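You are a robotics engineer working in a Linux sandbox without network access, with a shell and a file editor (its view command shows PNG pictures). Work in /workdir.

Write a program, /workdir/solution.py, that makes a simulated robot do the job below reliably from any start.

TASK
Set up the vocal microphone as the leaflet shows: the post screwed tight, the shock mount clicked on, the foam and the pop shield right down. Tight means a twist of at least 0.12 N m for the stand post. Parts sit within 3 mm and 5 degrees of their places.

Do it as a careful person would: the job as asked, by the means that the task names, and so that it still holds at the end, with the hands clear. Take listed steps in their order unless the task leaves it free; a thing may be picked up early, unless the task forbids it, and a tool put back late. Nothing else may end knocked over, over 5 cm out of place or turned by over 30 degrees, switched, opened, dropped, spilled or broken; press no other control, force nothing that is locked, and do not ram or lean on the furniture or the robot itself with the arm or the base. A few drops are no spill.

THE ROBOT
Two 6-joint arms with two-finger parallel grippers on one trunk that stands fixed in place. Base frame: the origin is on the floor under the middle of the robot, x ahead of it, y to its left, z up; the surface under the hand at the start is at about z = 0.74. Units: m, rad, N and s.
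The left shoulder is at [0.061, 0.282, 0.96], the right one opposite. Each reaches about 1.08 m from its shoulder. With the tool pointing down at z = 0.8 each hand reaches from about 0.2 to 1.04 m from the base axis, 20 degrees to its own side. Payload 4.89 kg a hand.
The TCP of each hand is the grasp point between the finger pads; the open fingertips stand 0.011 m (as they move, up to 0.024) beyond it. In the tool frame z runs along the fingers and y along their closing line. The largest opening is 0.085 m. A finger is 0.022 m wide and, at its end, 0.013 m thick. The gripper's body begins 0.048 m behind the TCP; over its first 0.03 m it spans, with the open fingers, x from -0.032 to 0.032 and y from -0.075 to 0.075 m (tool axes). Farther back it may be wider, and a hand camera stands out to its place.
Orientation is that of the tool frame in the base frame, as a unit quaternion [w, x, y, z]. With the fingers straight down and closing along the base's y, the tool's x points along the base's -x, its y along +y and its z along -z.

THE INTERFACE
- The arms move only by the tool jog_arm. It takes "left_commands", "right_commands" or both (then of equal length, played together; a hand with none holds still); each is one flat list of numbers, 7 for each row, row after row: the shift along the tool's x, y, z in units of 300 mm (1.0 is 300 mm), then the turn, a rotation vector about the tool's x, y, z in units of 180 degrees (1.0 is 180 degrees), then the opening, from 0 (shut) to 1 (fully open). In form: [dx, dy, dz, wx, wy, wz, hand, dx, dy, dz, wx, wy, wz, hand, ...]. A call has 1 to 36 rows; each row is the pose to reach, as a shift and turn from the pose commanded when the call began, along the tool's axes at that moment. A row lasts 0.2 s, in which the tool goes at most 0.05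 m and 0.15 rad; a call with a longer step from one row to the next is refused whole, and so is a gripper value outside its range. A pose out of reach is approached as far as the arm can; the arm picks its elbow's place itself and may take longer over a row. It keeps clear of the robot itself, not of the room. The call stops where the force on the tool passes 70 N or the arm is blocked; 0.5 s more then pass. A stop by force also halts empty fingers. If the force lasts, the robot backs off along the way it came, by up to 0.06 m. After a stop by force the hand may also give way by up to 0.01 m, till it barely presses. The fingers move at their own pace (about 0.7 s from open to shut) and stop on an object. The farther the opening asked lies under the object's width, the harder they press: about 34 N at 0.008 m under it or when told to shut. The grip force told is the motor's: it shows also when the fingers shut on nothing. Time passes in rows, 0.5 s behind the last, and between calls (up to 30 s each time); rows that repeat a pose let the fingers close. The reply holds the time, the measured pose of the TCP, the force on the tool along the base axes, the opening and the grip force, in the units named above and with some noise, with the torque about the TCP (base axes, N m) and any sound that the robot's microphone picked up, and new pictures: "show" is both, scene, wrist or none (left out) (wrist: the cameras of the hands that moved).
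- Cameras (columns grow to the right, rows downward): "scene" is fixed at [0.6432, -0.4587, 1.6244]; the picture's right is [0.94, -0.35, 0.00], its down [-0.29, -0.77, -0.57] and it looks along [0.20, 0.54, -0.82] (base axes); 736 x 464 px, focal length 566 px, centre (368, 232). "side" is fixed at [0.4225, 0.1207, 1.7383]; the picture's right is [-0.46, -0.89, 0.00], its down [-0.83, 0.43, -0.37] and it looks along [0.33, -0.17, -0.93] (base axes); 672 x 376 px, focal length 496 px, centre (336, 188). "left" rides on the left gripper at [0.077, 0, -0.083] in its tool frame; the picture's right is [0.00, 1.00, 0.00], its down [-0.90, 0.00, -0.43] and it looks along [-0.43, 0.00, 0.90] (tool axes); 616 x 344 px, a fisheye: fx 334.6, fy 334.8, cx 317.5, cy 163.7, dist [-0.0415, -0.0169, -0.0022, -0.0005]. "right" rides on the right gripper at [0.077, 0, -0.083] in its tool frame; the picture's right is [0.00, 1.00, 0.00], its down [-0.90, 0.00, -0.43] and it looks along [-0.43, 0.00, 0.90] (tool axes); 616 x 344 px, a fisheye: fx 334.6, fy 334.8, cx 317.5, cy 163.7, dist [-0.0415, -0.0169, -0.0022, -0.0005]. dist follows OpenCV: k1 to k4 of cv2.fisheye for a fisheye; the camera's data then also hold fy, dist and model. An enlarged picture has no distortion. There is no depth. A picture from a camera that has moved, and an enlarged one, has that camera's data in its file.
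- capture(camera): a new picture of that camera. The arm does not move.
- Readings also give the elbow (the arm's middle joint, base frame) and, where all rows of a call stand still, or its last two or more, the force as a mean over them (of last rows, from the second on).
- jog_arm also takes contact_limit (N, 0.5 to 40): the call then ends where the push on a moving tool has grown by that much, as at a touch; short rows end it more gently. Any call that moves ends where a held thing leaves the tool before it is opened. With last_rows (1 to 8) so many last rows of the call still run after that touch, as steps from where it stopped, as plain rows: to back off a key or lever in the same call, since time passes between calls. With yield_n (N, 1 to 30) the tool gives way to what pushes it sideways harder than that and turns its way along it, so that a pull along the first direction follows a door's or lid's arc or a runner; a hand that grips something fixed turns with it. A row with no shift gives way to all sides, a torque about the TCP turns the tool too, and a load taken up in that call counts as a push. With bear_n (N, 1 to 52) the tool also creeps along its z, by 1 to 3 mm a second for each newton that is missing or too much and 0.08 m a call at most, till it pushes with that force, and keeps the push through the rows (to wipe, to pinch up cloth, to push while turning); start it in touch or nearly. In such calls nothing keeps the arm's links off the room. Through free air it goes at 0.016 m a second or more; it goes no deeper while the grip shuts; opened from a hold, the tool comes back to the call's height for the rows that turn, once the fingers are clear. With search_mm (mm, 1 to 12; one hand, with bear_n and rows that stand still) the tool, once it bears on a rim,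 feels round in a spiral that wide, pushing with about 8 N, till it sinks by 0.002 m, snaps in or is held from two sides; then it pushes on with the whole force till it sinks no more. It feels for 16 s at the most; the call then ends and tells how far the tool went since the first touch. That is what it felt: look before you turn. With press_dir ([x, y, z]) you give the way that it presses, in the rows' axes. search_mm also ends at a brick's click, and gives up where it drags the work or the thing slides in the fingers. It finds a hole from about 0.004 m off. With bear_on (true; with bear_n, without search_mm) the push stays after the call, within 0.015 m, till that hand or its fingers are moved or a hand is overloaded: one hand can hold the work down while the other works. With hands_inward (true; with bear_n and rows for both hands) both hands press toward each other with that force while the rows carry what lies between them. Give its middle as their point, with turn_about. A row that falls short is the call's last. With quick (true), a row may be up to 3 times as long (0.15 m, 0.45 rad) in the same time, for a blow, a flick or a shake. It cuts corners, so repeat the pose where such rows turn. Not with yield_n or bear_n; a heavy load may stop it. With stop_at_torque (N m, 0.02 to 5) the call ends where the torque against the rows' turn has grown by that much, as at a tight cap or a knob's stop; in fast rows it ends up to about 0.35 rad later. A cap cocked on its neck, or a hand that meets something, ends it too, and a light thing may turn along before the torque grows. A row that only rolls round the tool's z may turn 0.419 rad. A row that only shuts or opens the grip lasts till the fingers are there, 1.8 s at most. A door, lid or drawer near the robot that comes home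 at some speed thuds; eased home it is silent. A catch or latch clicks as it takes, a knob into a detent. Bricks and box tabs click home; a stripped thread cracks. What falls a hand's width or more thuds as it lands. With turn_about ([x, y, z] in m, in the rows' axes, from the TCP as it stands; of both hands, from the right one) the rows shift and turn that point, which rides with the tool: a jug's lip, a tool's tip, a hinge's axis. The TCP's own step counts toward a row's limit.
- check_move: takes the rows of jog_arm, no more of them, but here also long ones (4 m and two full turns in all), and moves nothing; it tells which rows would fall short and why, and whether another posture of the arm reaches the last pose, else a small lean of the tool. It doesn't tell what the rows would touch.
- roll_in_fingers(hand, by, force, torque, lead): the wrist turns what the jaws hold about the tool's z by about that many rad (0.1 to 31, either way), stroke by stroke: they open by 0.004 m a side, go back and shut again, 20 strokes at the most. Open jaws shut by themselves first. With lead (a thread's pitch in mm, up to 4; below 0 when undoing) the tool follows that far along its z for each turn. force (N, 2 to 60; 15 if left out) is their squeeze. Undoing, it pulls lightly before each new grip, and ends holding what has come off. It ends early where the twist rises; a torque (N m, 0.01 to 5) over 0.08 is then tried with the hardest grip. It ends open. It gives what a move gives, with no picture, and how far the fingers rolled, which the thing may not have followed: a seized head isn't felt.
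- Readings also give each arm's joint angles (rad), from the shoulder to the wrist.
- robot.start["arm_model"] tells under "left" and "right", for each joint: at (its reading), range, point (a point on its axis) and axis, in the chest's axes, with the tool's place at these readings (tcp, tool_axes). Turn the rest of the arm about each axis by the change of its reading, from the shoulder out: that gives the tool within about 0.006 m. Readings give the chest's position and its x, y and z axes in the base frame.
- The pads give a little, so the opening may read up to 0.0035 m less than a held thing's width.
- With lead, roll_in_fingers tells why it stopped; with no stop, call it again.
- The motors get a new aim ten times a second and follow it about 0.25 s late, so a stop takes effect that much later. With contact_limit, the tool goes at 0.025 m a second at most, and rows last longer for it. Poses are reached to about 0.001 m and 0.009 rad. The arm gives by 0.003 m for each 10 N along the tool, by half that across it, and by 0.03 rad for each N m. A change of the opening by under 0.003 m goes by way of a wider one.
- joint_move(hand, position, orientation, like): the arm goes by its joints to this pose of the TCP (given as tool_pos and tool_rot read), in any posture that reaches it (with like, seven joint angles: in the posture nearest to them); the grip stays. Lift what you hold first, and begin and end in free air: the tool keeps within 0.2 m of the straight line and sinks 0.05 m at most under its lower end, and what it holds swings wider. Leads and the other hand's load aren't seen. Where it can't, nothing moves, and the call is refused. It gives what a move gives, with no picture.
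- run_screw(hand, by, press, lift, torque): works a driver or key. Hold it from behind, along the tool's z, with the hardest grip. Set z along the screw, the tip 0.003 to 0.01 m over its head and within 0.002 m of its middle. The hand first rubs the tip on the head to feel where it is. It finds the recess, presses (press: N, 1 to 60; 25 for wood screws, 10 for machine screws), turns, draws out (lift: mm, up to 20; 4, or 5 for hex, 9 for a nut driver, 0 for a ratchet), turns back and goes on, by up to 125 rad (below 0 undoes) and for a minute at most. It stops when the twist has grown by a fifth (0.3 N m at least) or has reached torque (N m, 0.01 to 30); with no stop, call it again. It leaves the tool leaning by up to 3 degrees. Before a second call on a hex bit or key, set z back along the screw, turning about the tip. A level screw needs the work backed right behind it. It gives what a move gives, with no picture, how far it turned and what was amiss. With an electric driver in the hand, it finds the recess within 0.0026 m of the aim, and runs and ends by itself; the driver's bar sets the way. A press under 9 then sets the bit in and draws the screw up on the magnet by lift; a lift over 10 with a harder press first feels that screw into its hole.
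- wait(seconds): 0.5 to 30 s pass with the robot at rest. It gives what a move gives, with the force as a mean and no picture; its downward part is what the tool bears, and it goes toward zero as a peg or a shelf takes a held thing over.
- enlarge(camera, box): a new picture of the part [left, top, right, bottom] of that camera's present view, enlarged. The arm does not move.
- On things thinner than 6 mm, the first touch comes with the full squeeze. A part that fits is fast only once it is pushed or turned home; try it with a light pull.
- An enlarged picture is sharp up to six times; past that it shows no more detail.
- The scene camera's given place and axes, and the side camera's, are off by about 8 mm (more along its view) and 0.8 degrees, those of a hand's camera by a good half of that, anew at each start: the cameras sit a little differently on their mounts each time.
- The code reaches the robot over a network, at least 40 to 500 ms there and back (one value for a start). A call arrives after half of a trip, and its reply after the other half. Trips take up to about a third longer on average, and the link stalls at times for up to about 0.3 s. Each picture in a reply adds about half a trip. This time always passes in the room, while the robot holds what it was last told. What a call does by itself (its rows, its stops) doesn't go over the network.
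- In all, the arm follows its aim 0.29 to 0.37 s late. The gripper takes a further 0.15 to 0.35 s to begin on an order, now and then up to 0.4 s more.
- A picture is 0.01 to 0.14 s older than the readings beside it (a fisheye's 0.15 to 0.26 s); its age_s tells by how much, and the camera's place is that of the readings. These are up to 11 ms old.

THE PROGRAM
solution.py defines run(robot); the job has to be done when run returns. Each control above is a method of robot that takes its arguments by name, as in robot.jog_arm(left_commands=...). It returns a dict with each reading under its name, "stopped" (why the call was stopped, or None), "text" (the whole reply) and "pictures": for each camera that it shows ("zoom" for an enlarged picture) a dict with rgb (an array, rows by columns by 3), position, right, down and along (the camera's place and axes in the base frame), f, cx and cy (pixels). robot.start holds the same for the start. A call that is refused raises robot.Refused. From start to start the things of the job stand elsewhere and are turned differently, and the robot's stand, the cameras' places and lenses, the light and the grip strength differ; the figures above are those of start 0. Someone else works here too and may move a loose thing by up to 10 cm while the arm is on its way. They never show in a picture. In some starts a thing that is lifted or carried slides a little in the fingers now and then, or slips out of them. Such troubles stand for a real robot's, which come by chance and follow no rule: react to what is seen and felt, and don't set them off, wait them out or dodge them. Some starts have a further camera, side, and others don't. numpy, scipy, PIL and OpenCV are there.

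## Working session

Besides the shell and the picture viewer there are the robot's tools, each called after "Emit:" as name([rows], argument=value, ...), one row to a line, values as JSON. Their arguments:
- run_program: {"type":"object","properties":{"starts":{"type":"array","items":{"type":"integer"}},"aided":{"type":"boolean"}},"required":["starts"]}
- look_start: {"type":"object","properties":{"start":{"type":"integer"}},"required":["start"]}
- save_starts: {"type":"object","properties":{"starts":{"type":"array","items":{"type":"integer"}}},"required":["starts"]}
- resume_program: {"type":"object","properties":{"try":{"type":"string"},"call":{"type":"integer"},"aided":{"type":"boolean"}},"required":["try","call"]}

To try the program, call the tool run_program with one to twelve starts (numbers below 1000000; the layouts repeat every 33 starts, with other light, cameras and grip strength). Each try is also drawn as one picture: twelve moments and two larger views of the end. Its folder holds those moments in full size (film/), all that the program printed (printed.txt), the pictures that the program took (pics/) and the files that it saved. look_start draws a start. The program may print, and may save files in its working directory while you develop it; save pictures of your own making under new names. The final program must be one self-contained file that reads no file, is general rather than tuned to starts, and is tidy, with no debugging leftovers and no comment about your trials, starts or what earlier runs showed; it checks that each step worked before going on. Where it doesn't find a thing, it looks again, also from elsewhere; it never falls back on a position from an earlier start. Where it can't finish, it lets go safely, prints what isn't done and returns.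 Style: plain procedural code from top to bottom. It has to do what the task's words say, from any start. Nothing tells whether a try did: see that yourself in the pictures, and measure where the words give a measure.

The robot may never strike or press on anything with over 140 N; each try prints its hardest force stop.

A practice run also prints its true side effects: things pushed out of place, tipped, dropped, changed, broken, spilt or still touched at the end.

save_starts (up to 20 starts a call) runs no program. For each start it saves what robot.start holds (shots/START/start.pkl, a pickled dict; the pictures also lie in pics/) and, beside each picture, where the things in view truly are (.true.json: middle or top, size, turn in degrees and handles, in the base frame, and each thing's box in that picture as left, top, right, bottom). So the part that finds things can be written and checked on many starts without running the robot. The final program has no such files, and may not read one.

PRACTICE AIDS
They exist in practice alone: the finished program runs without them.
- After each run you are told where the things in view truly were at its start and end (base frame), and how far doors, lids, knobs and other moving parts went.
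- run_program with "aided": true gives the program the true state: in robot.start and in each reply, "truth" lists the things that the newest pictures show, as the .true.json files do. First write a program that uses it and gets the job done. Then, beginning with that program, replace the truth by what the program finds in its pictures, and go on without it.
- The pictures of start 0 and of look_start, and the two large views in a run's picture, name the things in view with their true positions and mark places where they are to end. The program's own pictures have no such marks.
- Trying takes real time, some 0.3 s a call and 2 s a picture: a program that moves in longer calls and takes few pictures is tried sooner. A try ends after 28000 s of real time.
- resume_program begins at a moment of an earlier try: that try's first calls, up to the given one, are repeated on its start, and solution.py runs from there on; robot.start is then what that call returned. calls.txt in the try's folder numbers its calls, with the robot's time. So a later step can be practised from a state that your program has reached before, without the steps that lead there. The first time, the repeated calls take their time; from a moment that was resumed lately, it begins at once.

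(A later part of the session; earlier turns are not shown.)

```bash
cd /workdir; ls -R runs | head -60; cat runs/003_start0/calls.txt; cat > mont.py <<'E'
import sys
from PIL import Image, ImageDraw
def mont(files,out,cols=2,w=None):
    ims=[Image.open(f).convert('RGB') for f in files]
    if w: ims=[i.resize((w,int(i.height*w/i.width)),Image.LANCZOS) for i in ims]
    W=max(i.width for i in ims);H=max(i.height for i in ims)
    rows=(len(ims)+cols-1)//cols
    M=Image.new('RGB',(W*cols,H*rows))
    d=ImageDraw.Draw(M)
    for k,i in enumerate(ims):
        M.paste(i,(k%cols*W,k//cols*H)); d.text((k%cols*W+3,k//cols*H+3),'/'.join(files[k].split('/')[-3::2]),fill=(255,255,0))
    M.save(out)
if __name__=='__main__':
    mont(sys.argv[4:],sys.argv[1],int(sys.argv[2]),int(sys.argv[3]) or None)
E
mkdir -p v; python3 mont.py v/a.png 2 0 $(ls runs/003_start0/pics/*zoom*.png | head -5| tail -4);  python3 mont.py v/b.png 2 0 $(ls runs/003_start0/pics/*zoom*.png | head -9| tail -4)
```

```text
runs:
003_start0

runs/003_start0:
calls.txt
film
film.png
pics
printed.txt
solution.py

runs/003_start0/film:
00_0s.png
01_0s.png
02_0s.png
03_0s.png
04_0s.png
05_0s.png
06_3s.png
07_3s.png
08_3s.png
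09_3s.png
10_3s.png
11_3s.png

runs/003_start0/pics:
000_left.json
000_left.png
000_right.json
000_right.png
000_scene.json
000_scene.png
000_side.json
000_side.png
001_zoom.json
001_zoom.png
002_zoom.json
002_zoom.png
003_zoom.json
003_zoom.png
004_zoom.json
004_zoom.png
005_zoom.json
005_zoom.png
006_zoom.json
006_zoom.png
007_zoom.json
007_zoom.png
008_zoom.json
008_zoom.png
009_zoom.json
009_zoom.png
010_zoom.json
010_zoom.png
1 0.2 s enlarge
2 0.4 s enlarge
3 0.7 s enlarge
4 0.9 s enlarge
5 1.1 s enlarge
6 1.4 s enlarge
7 1.6 s enlarge
8 1.9 s enlarge
9 2.3 s enlarge
10 2.6 s enlarge
```

View /workdir/v/a.png

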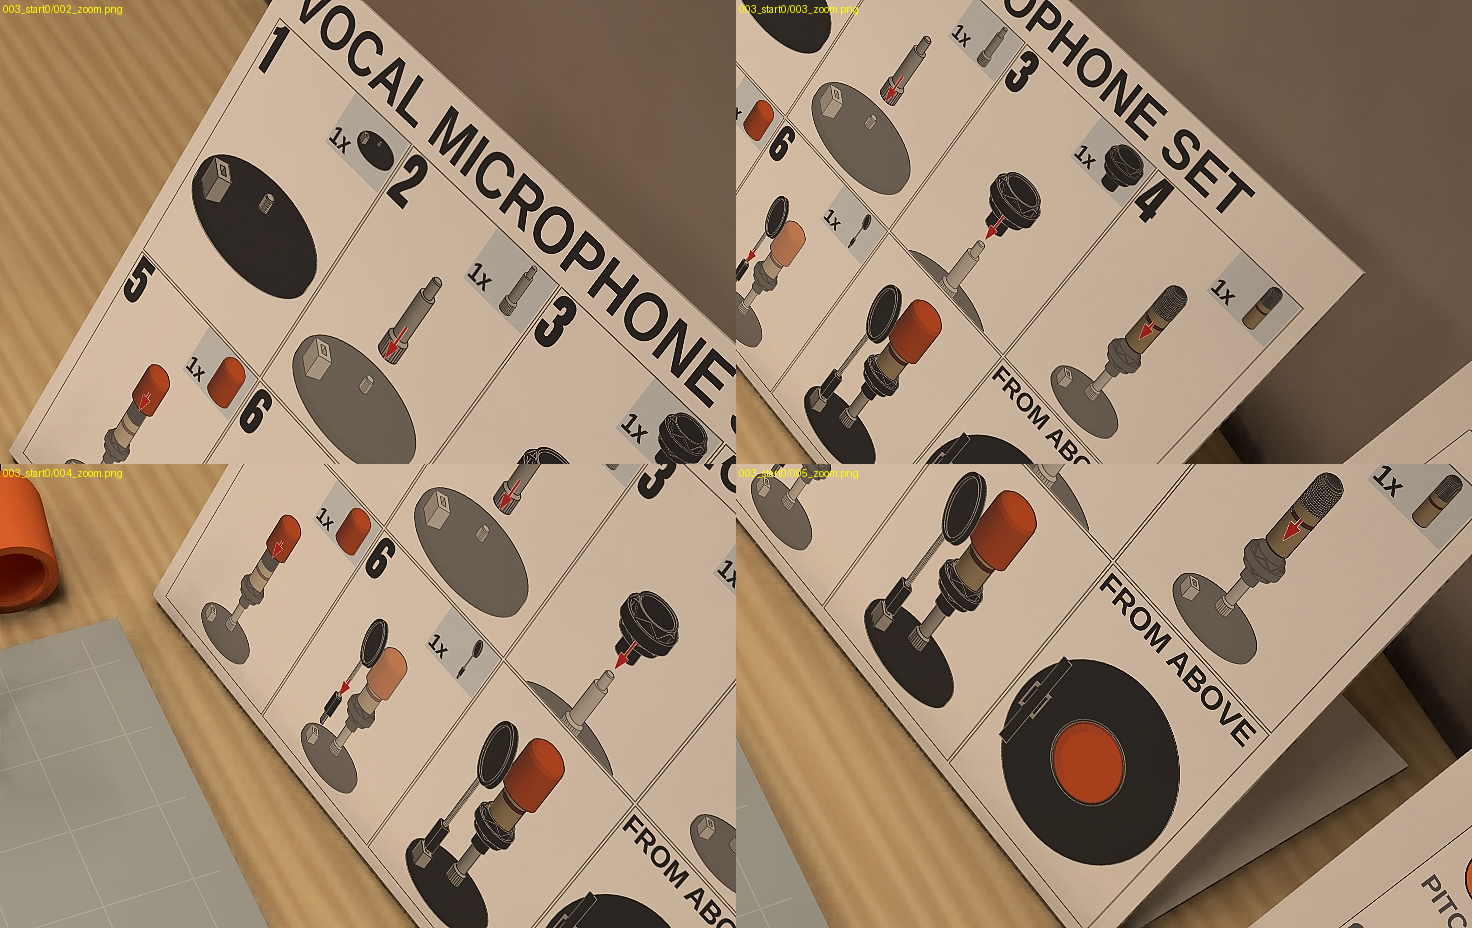

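View /workdir/v/b.png

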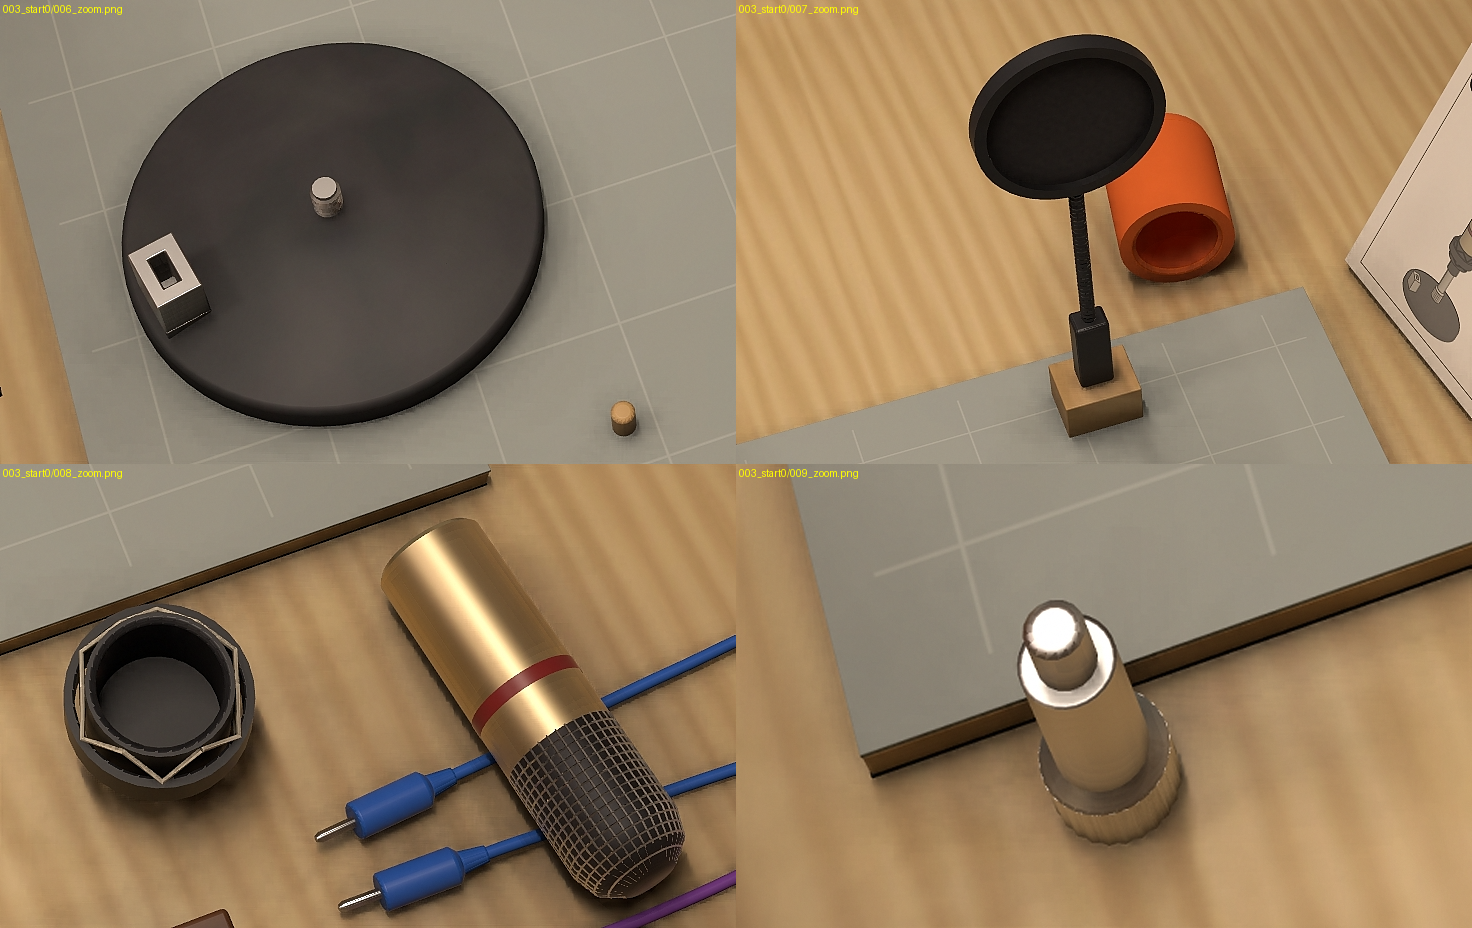

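```bash
cd /workdir; python3 mont.py v/a.png 3 0 $(for s in 2 4 11 16 21 22 25 29 31; do echo shots/$s/pics/000_scene.png; done);  python3 mont.py v/b.png 3 0 $(for s in 1 3 7 9 10 14 20 24 26; do echo shots/$s/pics/000_scene.png; done)
```

```text
(no output)
```

View /workdir/v/a.png

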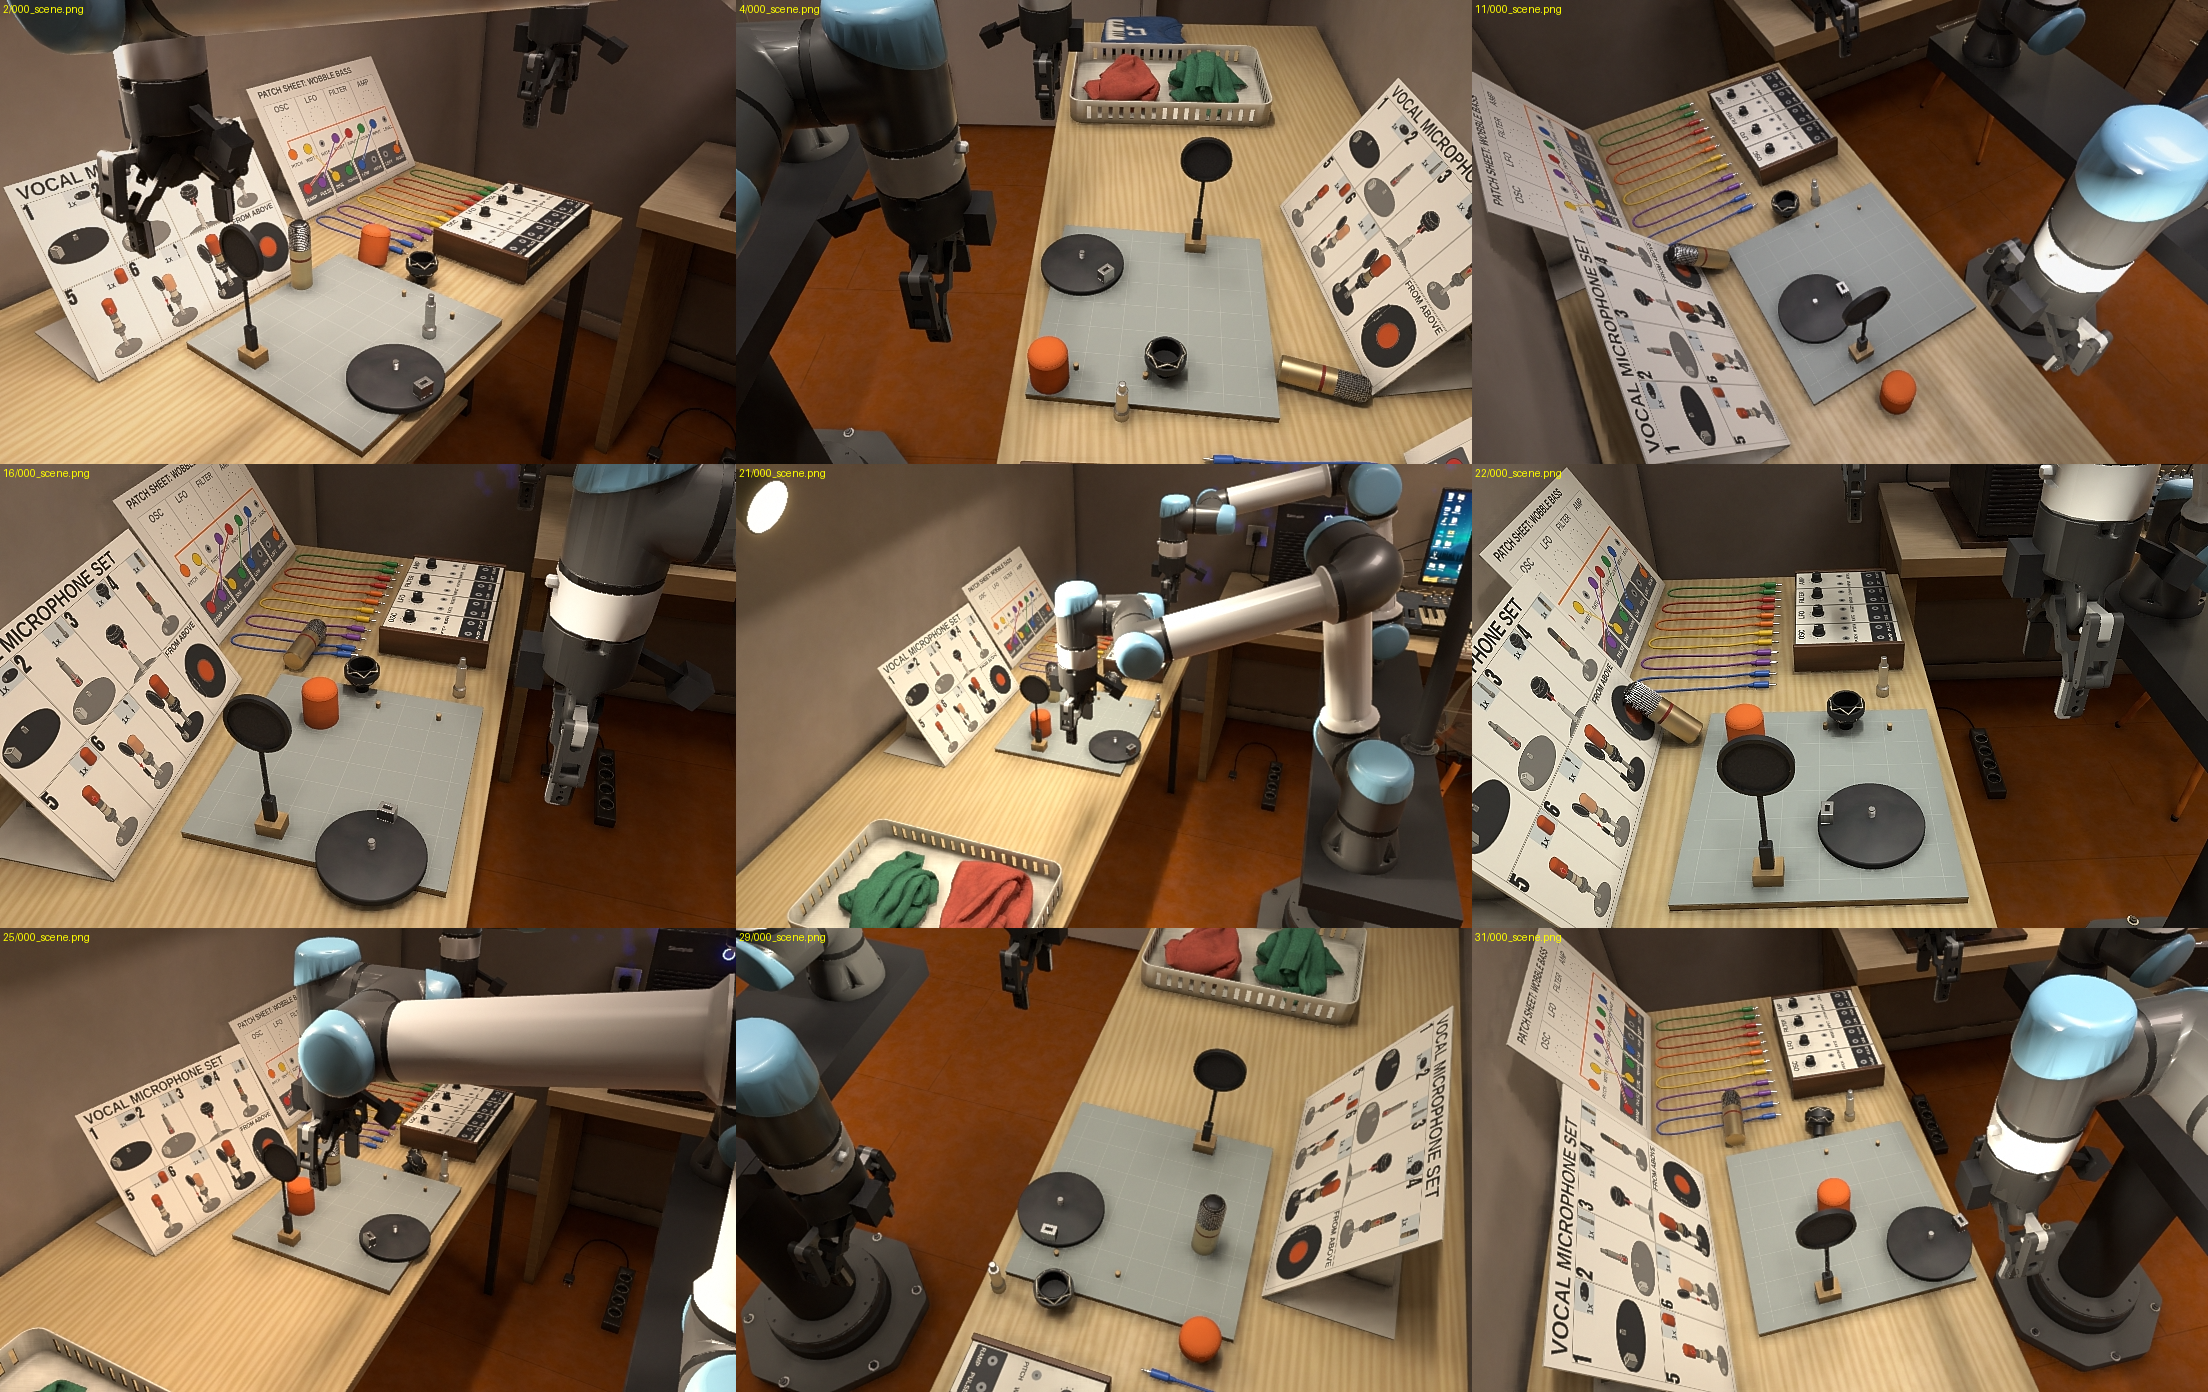

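View /workdir/v/b.png

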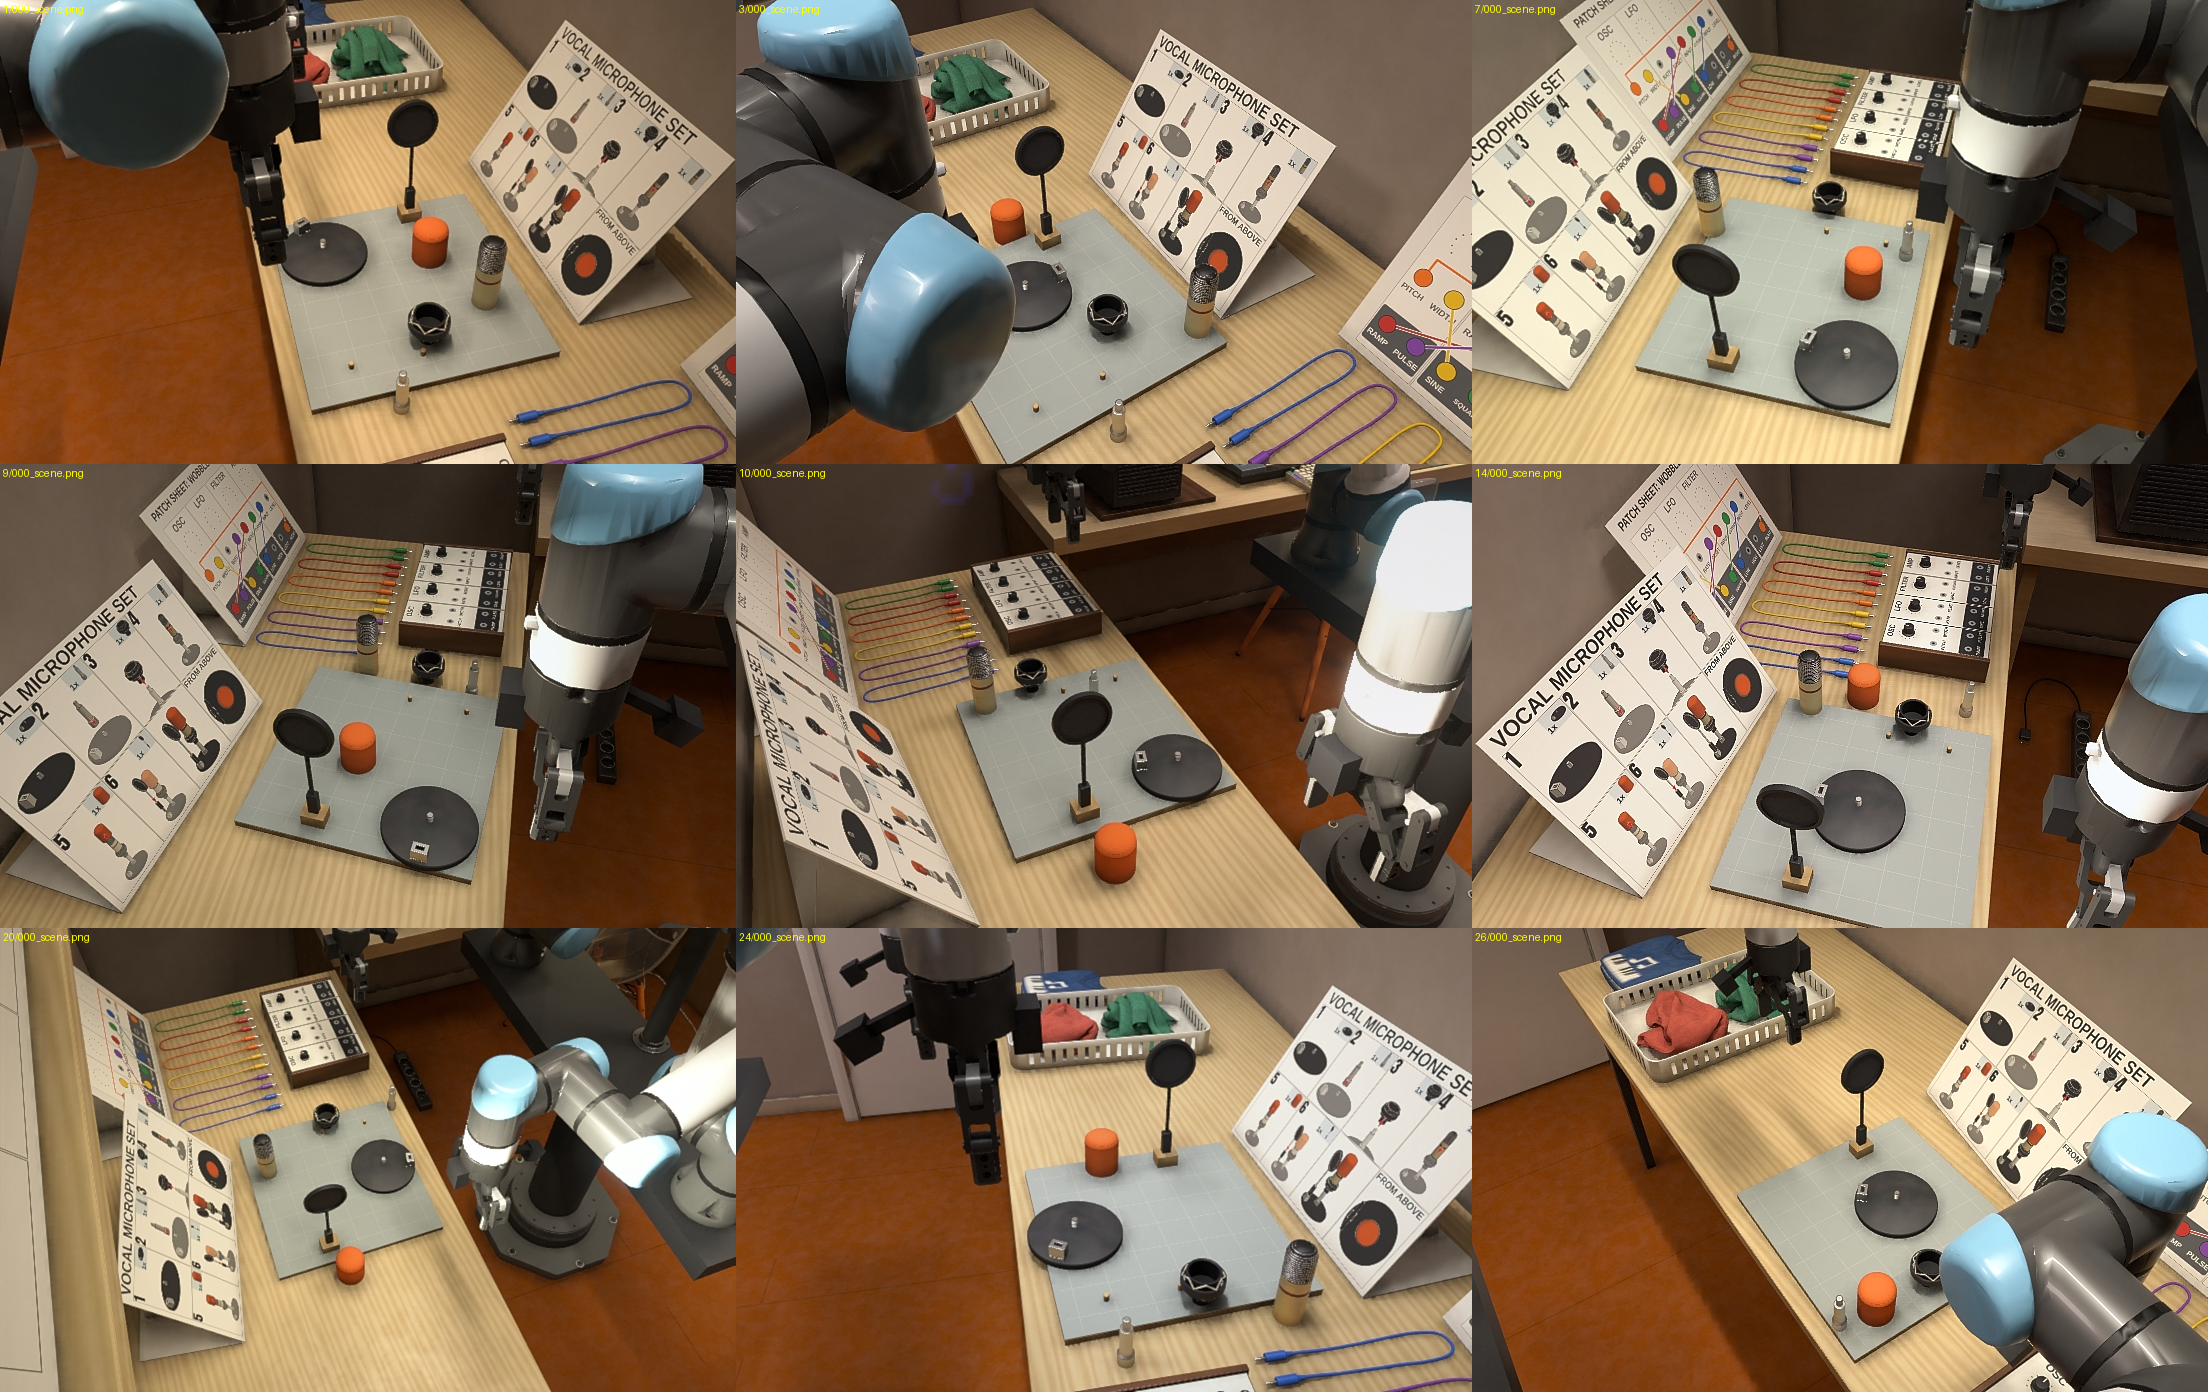

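```bash
cd /workdir; cat > devlib.py <<'E'
import numpy as np, pickle
from scipy.spatial.transform import Rotation as Rot
np.set_printoptions(precision=4,suppress=True,linewidth=160)
S={}
def A(*a): return np.array(a,float)
def begin(robot):
    S['robot']=robot; S['r']=robot.start; S['open']={h:min(1,robot.start[h+'_opening']/0.085) for h in('left','right')}; S['T']={}; note(robot.start)
def note(r):
    if 'left_tool_pos' in r or 'right_tool_pos' in r:
        S['r']={**S['r'],**r}
    tr=r.get('truth')
    if tr:
        for t in (tr['things'] if isinstance(tr,dict) else tr): S['T'][t['name']]=t
    return r
def pose(h):
    r=S['r']; q=r[h+'_tool_rot']
    return np.array(r[h+'_tool_pos']),Rot.from_quat([*q[1:],q[0]]).as_matrix()
def down(yaw,tilt=0):
    return Rot.from_euler('z',yaw,degrees=True).as_matrix()@Rot.from_euler('y',-tilt,degrees=True).as_matrix()@np.diag([-1.,1,-1])
def brief(h,r,tag=''):
    p,R=pose(h); t=r['text']
    extra=[l for l in t.split('\n') if not l.startswith(('left_','right_','chest','time_s'))]
    print(tag,'t',S['r']['time_s'],'p',p,'z',R[:,2],'F',S['r'][h+'_wrist_force'],'T',S['r'][h+'_ft_torque'],'o',S['r'][h+'_opening'],S['r'][h+'_grip_force'],'stop',r['stopped'],extra)
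def go(h,p=None,R=None,o=None,step=0.04,astep=0.13,hold=0,tag=None,**kw):
    p0,R0=pose(h)
    p=p0 if p is None else np.array(p,float); R=R0 if R is None else R
    if o is not None: S['open'][h]=o
    while True:
        p0,R0=pose(h)
        d=R0.T@(p-p0); w=Rot.from_matrix(R0.T@R).as_rotvec()
        n=max(1,int(np.ceil(max(np.linalg.norm(d)/step,np.linalg.norm(w)/astep))))
        m=min(n,36-hold)
        rows=[]
        for k in list(range(1,m+1))+[m]*hold: rows+=[*(d*k/n/0.3),*(w*k/n/np.pi),S['open'][h]]
        r=note(S['robot'].jog_arm(**{h+'_commands':[float(x) for x in rows]},**kw))
        if m==n or r['stopped']: break
    if tag is not None: brief(h,r,tag)
    return r
def still(h,n=2,o=None,tag=None,**kw):
    if o is not None: S['open'][h]=o
    r=note(S['robot'].jog_arm(**{h+'_commands':[0,0,0,0,0,0,float(S['open'][h])]*n},**kw))
    if tag is not None: brief(h,r,tag)
    return r
def project(c,P):
    X=(np.atleast_2d(P)-c['position'])@np.array([c['right'],c['down'],c['along']]).T
    if c.get('model')=='fisheye':
        r=np.hypot(X[:,0],X[:,1]); th=np.arctan2(r,X[:,2]); k=c['dist']
        s=th*(1+k[0]*th**2+k[1]*th**4+k[2]*th**6+k[3]*th**8)/np.maximum(r,1e-9)
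        return np.c_[c['cx']+c['f']*X[:,0]*s,c['cy']+c['fy']*X[:,1]*s]
    return np.c_[c['cx']+c['f']*X[:,0]/X[:,2],c['cy']+c['f']*X[:,1]/X[:,2]]
def cam(name):
    c=dict(S['robot'].start['pictures'][name])
    if name in('left','right'):
        q=S['robot'].start[name+'_tool_rot']; R0=Rot.from_quat([*q[1:],q[0]]).as_matrix(); p0=np.array(S['robot'].start[name+'_tool_pos'])
        p,R=pose(name); D=R@R0.T
        c['position']=p+D@(c['position']-p0)
        for k in('right','down','along'): c[k]=D@c[k]
    return c
def zoom(name,P,size):
    c=cam(name); u,v=project(c,P)[0]; H,W=c['rgb'].shape[:2]
    hh=max(size/2*c['f']/np.linalg.norm(np.array(P)-c['position']),H/12); hw=hh*W/H
    hh=min(hh,H/2);hw=min(hw,W/2)
    u=np.clip(u,hw,W-hw);v=np.clip(v,hh,H-hh)
    return note(S['robot'].enlarge(camera=name,box=[int(u-hw),int(v-hh),int(u+hw),int(v+hh)]))
def T(n):
    return next(t for k,t in S['T'].items() if n in k)
E
cat > solution.py <<'E'
import sys; sys.path.insert(0,'/workdir')
from devlib import *
def run(robot):
    begin(robot); h='right'
    print(type(robot.start['truth']), str(robot.start['truth'])[:600])
    b=A(*T('stand base')['centre']); po=A(*T('post')['centre'])
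    r=go(h,[0.70,-0.05,1.02],down(0),tag='view',show='wrist'); print(r['text'])
    r=robot.enlarge(camera=h,box=[0,0,616,344]); print(r['text'],{k:v for k,v in r['pictures']['zoom'].items() if k!='rgb'})
    r=robot.enlarge(camera=h,box=[158,60,458,230]); print(r['text'],{k:v for k,v in r['pictures']['zoom'].items() if k!='rgb'})
    go(h,[*b[:2],0.86],down(0),tag='base',show='wrist'); zoom(h,b,0.17); zoom(h,b,0.03)
    go(h,[*po[:2],0.88],down(0),tag='post',show='wrist'); zoom(h,po,0.1)
    go(h,[*po[:2],0.805],down(0),o=0.5,tag='post')
    still(h,o=0,tag='grip',show='wrist')
    go(h,[*po[:2],0.88],down(0),tag='lift')
    go(h,[*b[:2],0.86],down(0),tag='over',show='wrist'); zoom(h,[*b[:2],0.785],0.06)
    zoom('scene',[*b[:2],0.81],0.12)
    go(h,[*b[:2],0.82],down(0),tag='down',contact_limit=4,step=0.004)
    zoom('scene',[*b[:2],0.81],0.12)
    still(h,tag='search',bear_n=8,search_mm=4)
    zoom('scene',[*b[:2],0.81],0.12)
    for i in range(3):
        r=note(robot.roll_in_fingers(hand=h,by=12,force=20,torque=0.18,lead=1.25)); brief(h,r,'roll')
        zoom('scene',[*b[:2],0.81],0.12); print(T('post'),T('stand base'))
E
```

```text
(no output)
```

Emit:
run_program(starts=[1], aided=true)

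```text
start 1: the program ran to its end; ended at 156 s after 24 calls; force stops 0; side effects: none; picture: runs/004_start1/film.png
truly, at the start (base frame, m): round stand base middle [0.64, 0.147, 0.769], turned -65.0 degrees; vocal microphone middle [0.848, -0.013, 0.814], turned -92.0 degrees; foam windscreen middle [0.801, 0.1, 0.786], turned 135.0 degrees; pop shield middle [0.8, 0.201, 0.864], turned -90.0 degrees; stand post middle [0.679, -0.145, 0.778], turned -165.0 degrees; shock mount middle [0.745, -0.056, 0.778], turned -152.0 degrees; synthesiser tuning knob middle [0.725, -0.287, 0.803], turned to -0.0 degrees (shut -135.0, open 135.0); microphone work board middle [0.74, 0.055, 0.757], turned -90.0 degrees; synthesiser speed knob middle [0.725, -0.359, 0.803], turned to -0.0 degrees (shut -135.0, open 135.0); desk synthesiser middle [0.673, -0.395, 0.769], turned -90.0 degrees; synthesiser brightness knob middle [0.725, -0.431, 0.803], turned to -0.0 degrees (shut -135.0, open 135.0)
truly, at the end (base frame, m): round stand base middle [0.64, 0.147, 0.769], turned -64.0 degrees; vocal microphone middle [0.848, -0.013, 0.814], turned -92.0 degrees; foam windscreen middle [0.801, 0.1, 0.786], turned 135.0 degrees; pop shield middle [0.8, 0.203, 0.864], turned -90.0 degrees; stand post middle [0.64, 0.147, 0.811], turned -160.0 degrees; shock mount middle [0.745, -0.056, 0.778], turned -152.0 degrees; microphone work board middle [0.74, 0.055, 0.757], turned -90.0 degrees; blue patch plug middle [0.826, -0.203, 0.746], turned -90.0 degrees; microphone leaflet middle [1.06, 0.127, 0.873], turned -90.0 degrees; blue patch plug middle [0.826, -0.237, 0.746], turned -90.0 degrees; synthesiser tuning knob middle [0.725, -0.287, 0.803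], turned to -0.0 degrees (shut -135.0, open 135.0)
truly, parts that move: synthesiser tuning knob turns from -135 (shut) to 135 (open) degrees: -0 at the start, -0 to -0 on the way, -0 at the end; synthesiser speed knob turns from -135 (shut) to 135 (open) degrees: -0 at the start, -0 to -0 on the way, -0 at the end; synthesiser brightness knob turns from -135 (shut) to 135 (open) degrees: -0 at the start, -0 to -0 on the way, -0 at the end
9 0.1468 0.8443] z [ 0.004 -0.002 -1.   ] F [0.3, 0.1, 0.5] T [-0.04, 0.01, 0.0] o 0.0156 26.9 stop stopped in row 6 (right hand): the force on the tool changed by as much as was asked; the commanded pose now lies on the row's line, as far along as the tool got ["right joints allow a turn about the tool's z of: [2.443, -3.665]", "stopped in row 6 (right hand): the force on the tool changed by as much as was asked; the commanded pose now lies on the row's line, as far along as the tool got"]
search t 22.5 p [0.6409 0.147  0.8441] z [ 0.    -0.006 -1.   ] F [-0.6, -0.1, 0.4] T [0.01, 0.04, 0.05] o 0.0156 27.0 stop stopped in row 2 (right hand): it sank and bears again, or is held from two sides; the commanded pose is now the measured one ["right joints allow a turn about the tool's z of: [2.443, -3.665]", 'the right tool went since the first touch: [0.0002, 0.0002, -0.0002]', 'stopped in row 2 (right hand): it sank and bears again, or is held from two sides; the commanded pose is now the measured one']
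roll t 72.4 p [0.6399 0.147  0.8411] z [ 0.0176 -0.0033 -0.9998] F [0.0, -0.2, 0.9] T [-0.01, -0.01, 0.0] o 0.0249 0.1 stop None ['fingers rolled: 12.008', 'strokes: 6']
{'name': 'stand post', 'centre': [0.64, 0.147, 0.814], 'size': [0.022, 0.022, 0.076], 'yaw': -134.0, 'tilt': 0, 'foot_top_z': [0.776, 0.852]} {'name': 'round stand base', 'centre': [0.64, 0.147, 0.769], 'size': [0.14, 0.14, 0.034], 'yaw': -64.0, 'tilt': 0, 'foot_top_z': [0.752, 0.786]}
roll t 113.5 p [0.6397 0.1468 0.8388] z [ 0.0153 -0.0093 -0.9998] F [-0.3, -0.1, 0.6] T [0.02, -0.01, 0.0] o 0.0249 0.0 stop None ['fingers rolled: 12.008', 'strokes: 5']
{'name': 'stand post', 'centre': [0.64, 0.147, 0.811], 'size': [0.022, 0.022, 0.076], 'yaw': -102.0, 'tilt': 0, 'foot_top_z': [0.773, 0.849]} {'name': 'round stand base', 'centre': [0.64, 0.147, 0.769], 'size': [0.14, 0.14, 0.034], 'yaw': -64.0, 'tilt': 0, 'foot_top_z': [0.752, 0.786]}
roll t 155.6 p [0.6399 0.1468 0.839 ] z [ 0.0099  0.0013 -0.9999] F [0.3, -0.1, 0.1] T [-0.02, -0.01, 0.03] o 0.0249 0.0 stop the twist at the wrist rose to the torque asked for ['fingers rolled: 3.176', 'strokes: 5', 'stopped: the twist at the wrist rose to the torque asked for']
{'name': 'stand post', 'centre': [0.64, 0.147, 0.811], 'size': [0.022, 0.022, 0.076], 'yaw': -160.0, 'tilt': 0, 'foot_top_z': [0.773, 0.849]} {'name': 'round stand base', 'centre': [0.64, 0.147, 0.769], 'size': [0.14, 0.14, 0.034], 'yaw': -64.0, 'tilt': 0, 'foot_top_z': [0.752, 0.786]}
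```

```bash
cd /workdir; cat runs/004_start1/printed.txt | cut -c1-420 | head -48; ls runs/004_start1/pics/*.png; python3 mont.py v/a.png 3 616 $(ls runs/004_start1/pics/*.png | tail -n +5)
```

```text
<class 'list'> [{'name': 'round stand base', 'centre': [0.64, 0.147, 0.769], 'size': [0.14, 0.14, 0.034], 'yaw': -65.0, 'tilt': 0, 'foot_top_z': [0.752, 0.786]}, {'name': 'vocal microphone', 'centre': [0.848, -0.013, 0.814], 'size': [0.038, 0.038, 0.125], 'yaw': -92.0, 'tilt': 0, 'foot_top_z': [0.752, 0.877]}, {'name': 'foam windscreen', 'centre': [0.801, 0.1, 0.786], 'size': [0.056, 0.056, 0.068], 'yaw': 135.0, 'til
view t 1.7 p [ 0.6999 -0.0501  1.0193] z [-0.002 -0.002 -1.   ] F [-1.0, 0.8, 0.5] T [0.02, -0.03, 0.03] o 0.0854 0.0 stop None ["right joints allow a turn about the tool's z of: [2.618, -3.316]"]
time_s: 1.7
left_tool_pos: [0.636, 0.2834, 1.0303]
left_tool_rot: [0.0, 0.0, 1.0, 0.0]
left_wrist_force: [-0.1, 0.6, 0.5]
left_ft_torque: [0.0, -0.06, -0.02]
left_opening: 0.0854
left_grip_force: 0.0
left_joint angles: [0.005, 0.234, 0.0, 1.599, 1.833, 1.571, 0.003]
left_elbow: [0.1604, 0.4139, 1.3723]
right_tool_pos: [0.6999, -0.0501, 1.0193]
right_tool_rot: [-0.001, 0.0, 1.0, -0.001]
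right_wrist_force: [-1.0, 0.8, 0.5]
right_ft_torque: [0.02, -0.03, 0.03]
right_opening: 0.0854
right_grip_force: 0.0
right_joint angles: [0.342, 0.597, 0.0, 1.101, 1.696, 1.571, 0.342]
right_elbow: [0.286, -0.3327, 1.3141]
right joints allow a turn about the tool's z of: [2.618, -3.316]
chest position: [-0.0003, -0.0001, 0.96]
chest axes: [[1.0, 0.0001, 0.0003], [-0.0001, 1.0, 0.0], [-0.0003, 0.0, 1.0]]
0.43 times; it has an f, cx and cy of its own {'position': array([ 0.6251, -0.05  ,  1.1027]), 'right': array([0.002 , 1.    , 0.0008]), 'down': array([ 0.9026, -0.0021,  0.4305]), 'along': array([ 0.4305, -0.0001, -0.9026]), 'f': 143.6, 'cx': 307.8, 'cy': 307.8, 'age_s': 0.23}
1.81 times; it has an f, cx and cy of its own {'position': array([ 0.6254, -0.05  ,  1.1027]), 'right': array([0.0022, 1.    , 0.0013]), 'down': array([ 0.9024, -0.0025,  0.4309]), 'along': array([ 0.4309,  0.0002, -0.9024]), 'f': 606.1, 'cx': 331.0, 'cy': 348.4, 'age_s': 0.218}
base t 4.3 p [0.6403 0.1478 0.8602] z [ 0.002 -0.002 -1.   ] F [-0.2, 0.5, -0.3] T [0.03, 0.01, 0.0] o 0.0854 0.1 stop None ["right joints allow a turn about the tool's z of: [2.443, -3.665]"]
post t 7.2 p [ 0.6788 -0.1451  0.879 ] z [ 0.002  0.004 -1.   ] F [-0.4, -0.1, 0.0] T [-0.01, -0.04, -0.02] o 0.0854 0.1 stop None ["right joints allow a turn about the tool's z of: [2.793, -3.142]"]
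post t 9.2 p [ 0.6804 -0.146   0.8052] z [-0.002 -0.    -1.   ] F [-0.5, 0.2, 0.0] T [0.0, 0.02, 0.01] o 0.0425 0.2 stop None ["right joints allow a turn about the tool's z of: [2.793, -3.142]"]
grip t 10.9 p [ 0.6804 -0.1459  0.8052] z [-0.004 -0.    -1.   ] F [-0.5, -0.2, 0.2] T [-0.01, -0.02, -0.01] o 0.0156 26.7 stop None ["right joints allow a turn about the tool's z of: [2.793, -3.142]"]
lift t 12.1 p [ 0.6781 -0.1432  0.8799] z [ 0.002  0.002 -1.   ] F [0.4, 0.4, -1.3] T [0.0, 0.0, 0.0] o 0.0156 27.5 stop None ["right joints allow a turn about the tool's z of: [2.793, -3.142]"]
over t 14.4 p [0.6406 0.1463 0.8598] z [-0.    -0.004 -1.   ] F [-0.2, -0.1, -0.9] T [0.01, 0.02, -0.03] o 0.0156 26.6 stop None ["right joints allow a turn about the tool's z of: [2.443, -3.665]"]
down t 16.8 p [0.6409 0.1468 0.8443] z [ 0.004 -0.002 -1.   ] F [0.3, 0.1, 0.5] T [-0.04, 0.01, 0.0] o 0.0156 26.9 stop stopped in row 6 (right hand): the force on the tool changed by as much as was asked; the commanded pose now lies on the row's line, as far along as the tool got ["right joints allow a turn about the tool's z of: [2.443, -3.665]", "stopped in row 6 (right hand): the force on the tool changed by as m
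search t 22.5 p [0.6409 0.147  0.8441] z [ 0.    -0.006 -1.   ] F [-0.6, -0.1, 0.4] T [0.01, 0.04, 0.05] o 0.0156 27.0 stop stopped in row 2 (right hand): it sank and bears again, or is held from two sides; the commanded pose is now the measured one ["right joints allow a turn about the tool's z of: [2.443, -3.665]", 'the right tool went since the first touch: [0.0002, 0.0002, -0.0002]', 'stopped in row 2 (right hand
roll t 72.4 p [0.6399 0.147  0.8411] z [ 0.0176 -0.0033 -0.9998] F [0.0, -0.2, 0.9] T [-0.01, -0.01, 0.0] o 0.0249 0.1 stop None ['fingers rolled: 12.008', 'strokes: 6']
{'name': 'stand post', 'centre': [0.64, 0.147, 0.814], 'size': [0.022, 0.022, 0.076], 'yaw': -134.0, 'tilt': 0, 'foot_top_z': [0.776, 0.852]} {'name': 'round stand base', 'centre': [0.64, 0.147, 0.769], 'size': [0.14, 0.14, 0.034], 'yaw': -64.0, 'tilt': 0, 'foot_top_z': [0.752, 0.786]}
roll t 113.5 p [0.6397 0.1468 0.8388] z [ 0.0153 -0.0093 -0.9998] F [-0.3, -0.1, 0.6] T [0.02, -0.01, 0.0] o 0.0249 0.0 stop None ['fingers rolled: 12.008', 'strokes: 5']
{'name': 'stand post', 'centre': [0.64, 0.147, 0.811], 'size': [0.022, 0.022, 0.076], 'yaw': -102.0, 'tilt': 0, 'foot_top_z': [0.773, 0.849]} {'name': 'round stand base', 'centre': [0.64, 0.147, 0.769], 'size': [0.14, 0.14, 0.034], 'yaw': -64.0, 'tilt': 0, 'foot_top_z': [0.752, 0.786]}
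roll t 155.6 p [0.6399 0.1468 0.839 ] z [ 0.0099  0.0013 -0.9999] F [0.3, -0.1, 0.1] T [-0.02, -0.01, 0.03] o 0.0249 0.0 stop the twist at the wrist rose to the torque asked for ['fingers rolled: 3.176', 'strokes: 5', 'stopped: the twist at the wrist rose to the torque asked for']
{'name': 'stand post', 'centre': [0.64, 0.147, 0.811], 'size': [0.022, 0.022, 0.076], 'yaw': -160.0, 'tilt': 0, 'foot_top_z': [0.773, 0.849]} {'name': 'round stand base', 'centre': [0.64, 0.147, 0.769], 'size': [0.14, 0.14, 0.034], 'yaw': -64.0, 'tilt': 0, 'foot_top_z': [0.752, 0.786]}
runs/004_start1/pics/000_left.png
runs/004_start1/pics/000_right.png
runs/004_start1/pics/000_scene.png
runs/004_start1/pics/000_side.png
runs/004_start1/pics/001_right.png
runs/004_start1/pics/002_zoom.png
runs/004_start1/pics/003_zoom.png
runs/004_start1/pics/004_right.png
runs/004_start1/pics/005_zoom.png
runs/004_start1/pics/006_zoom.png
runs/004_start1/pics/007_right.png
runs/004_start1/pics/009_zoom.png
runs/004_start1/pics/011_right.png
runs/004_start1/pics/013_right.png
runs/004_start1/pics/015_zoom.png
runs/004_start1/pics/016_zoom.png
runs/004_start1/pics/018_zoom.png
runs/004_start1/pics/021_zoom.png
runs/004_start1/pics/024_zoom.png
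runs/004_start1/pics/027_zoom.png
runs/004_start1/pics/030_zoom.png
```

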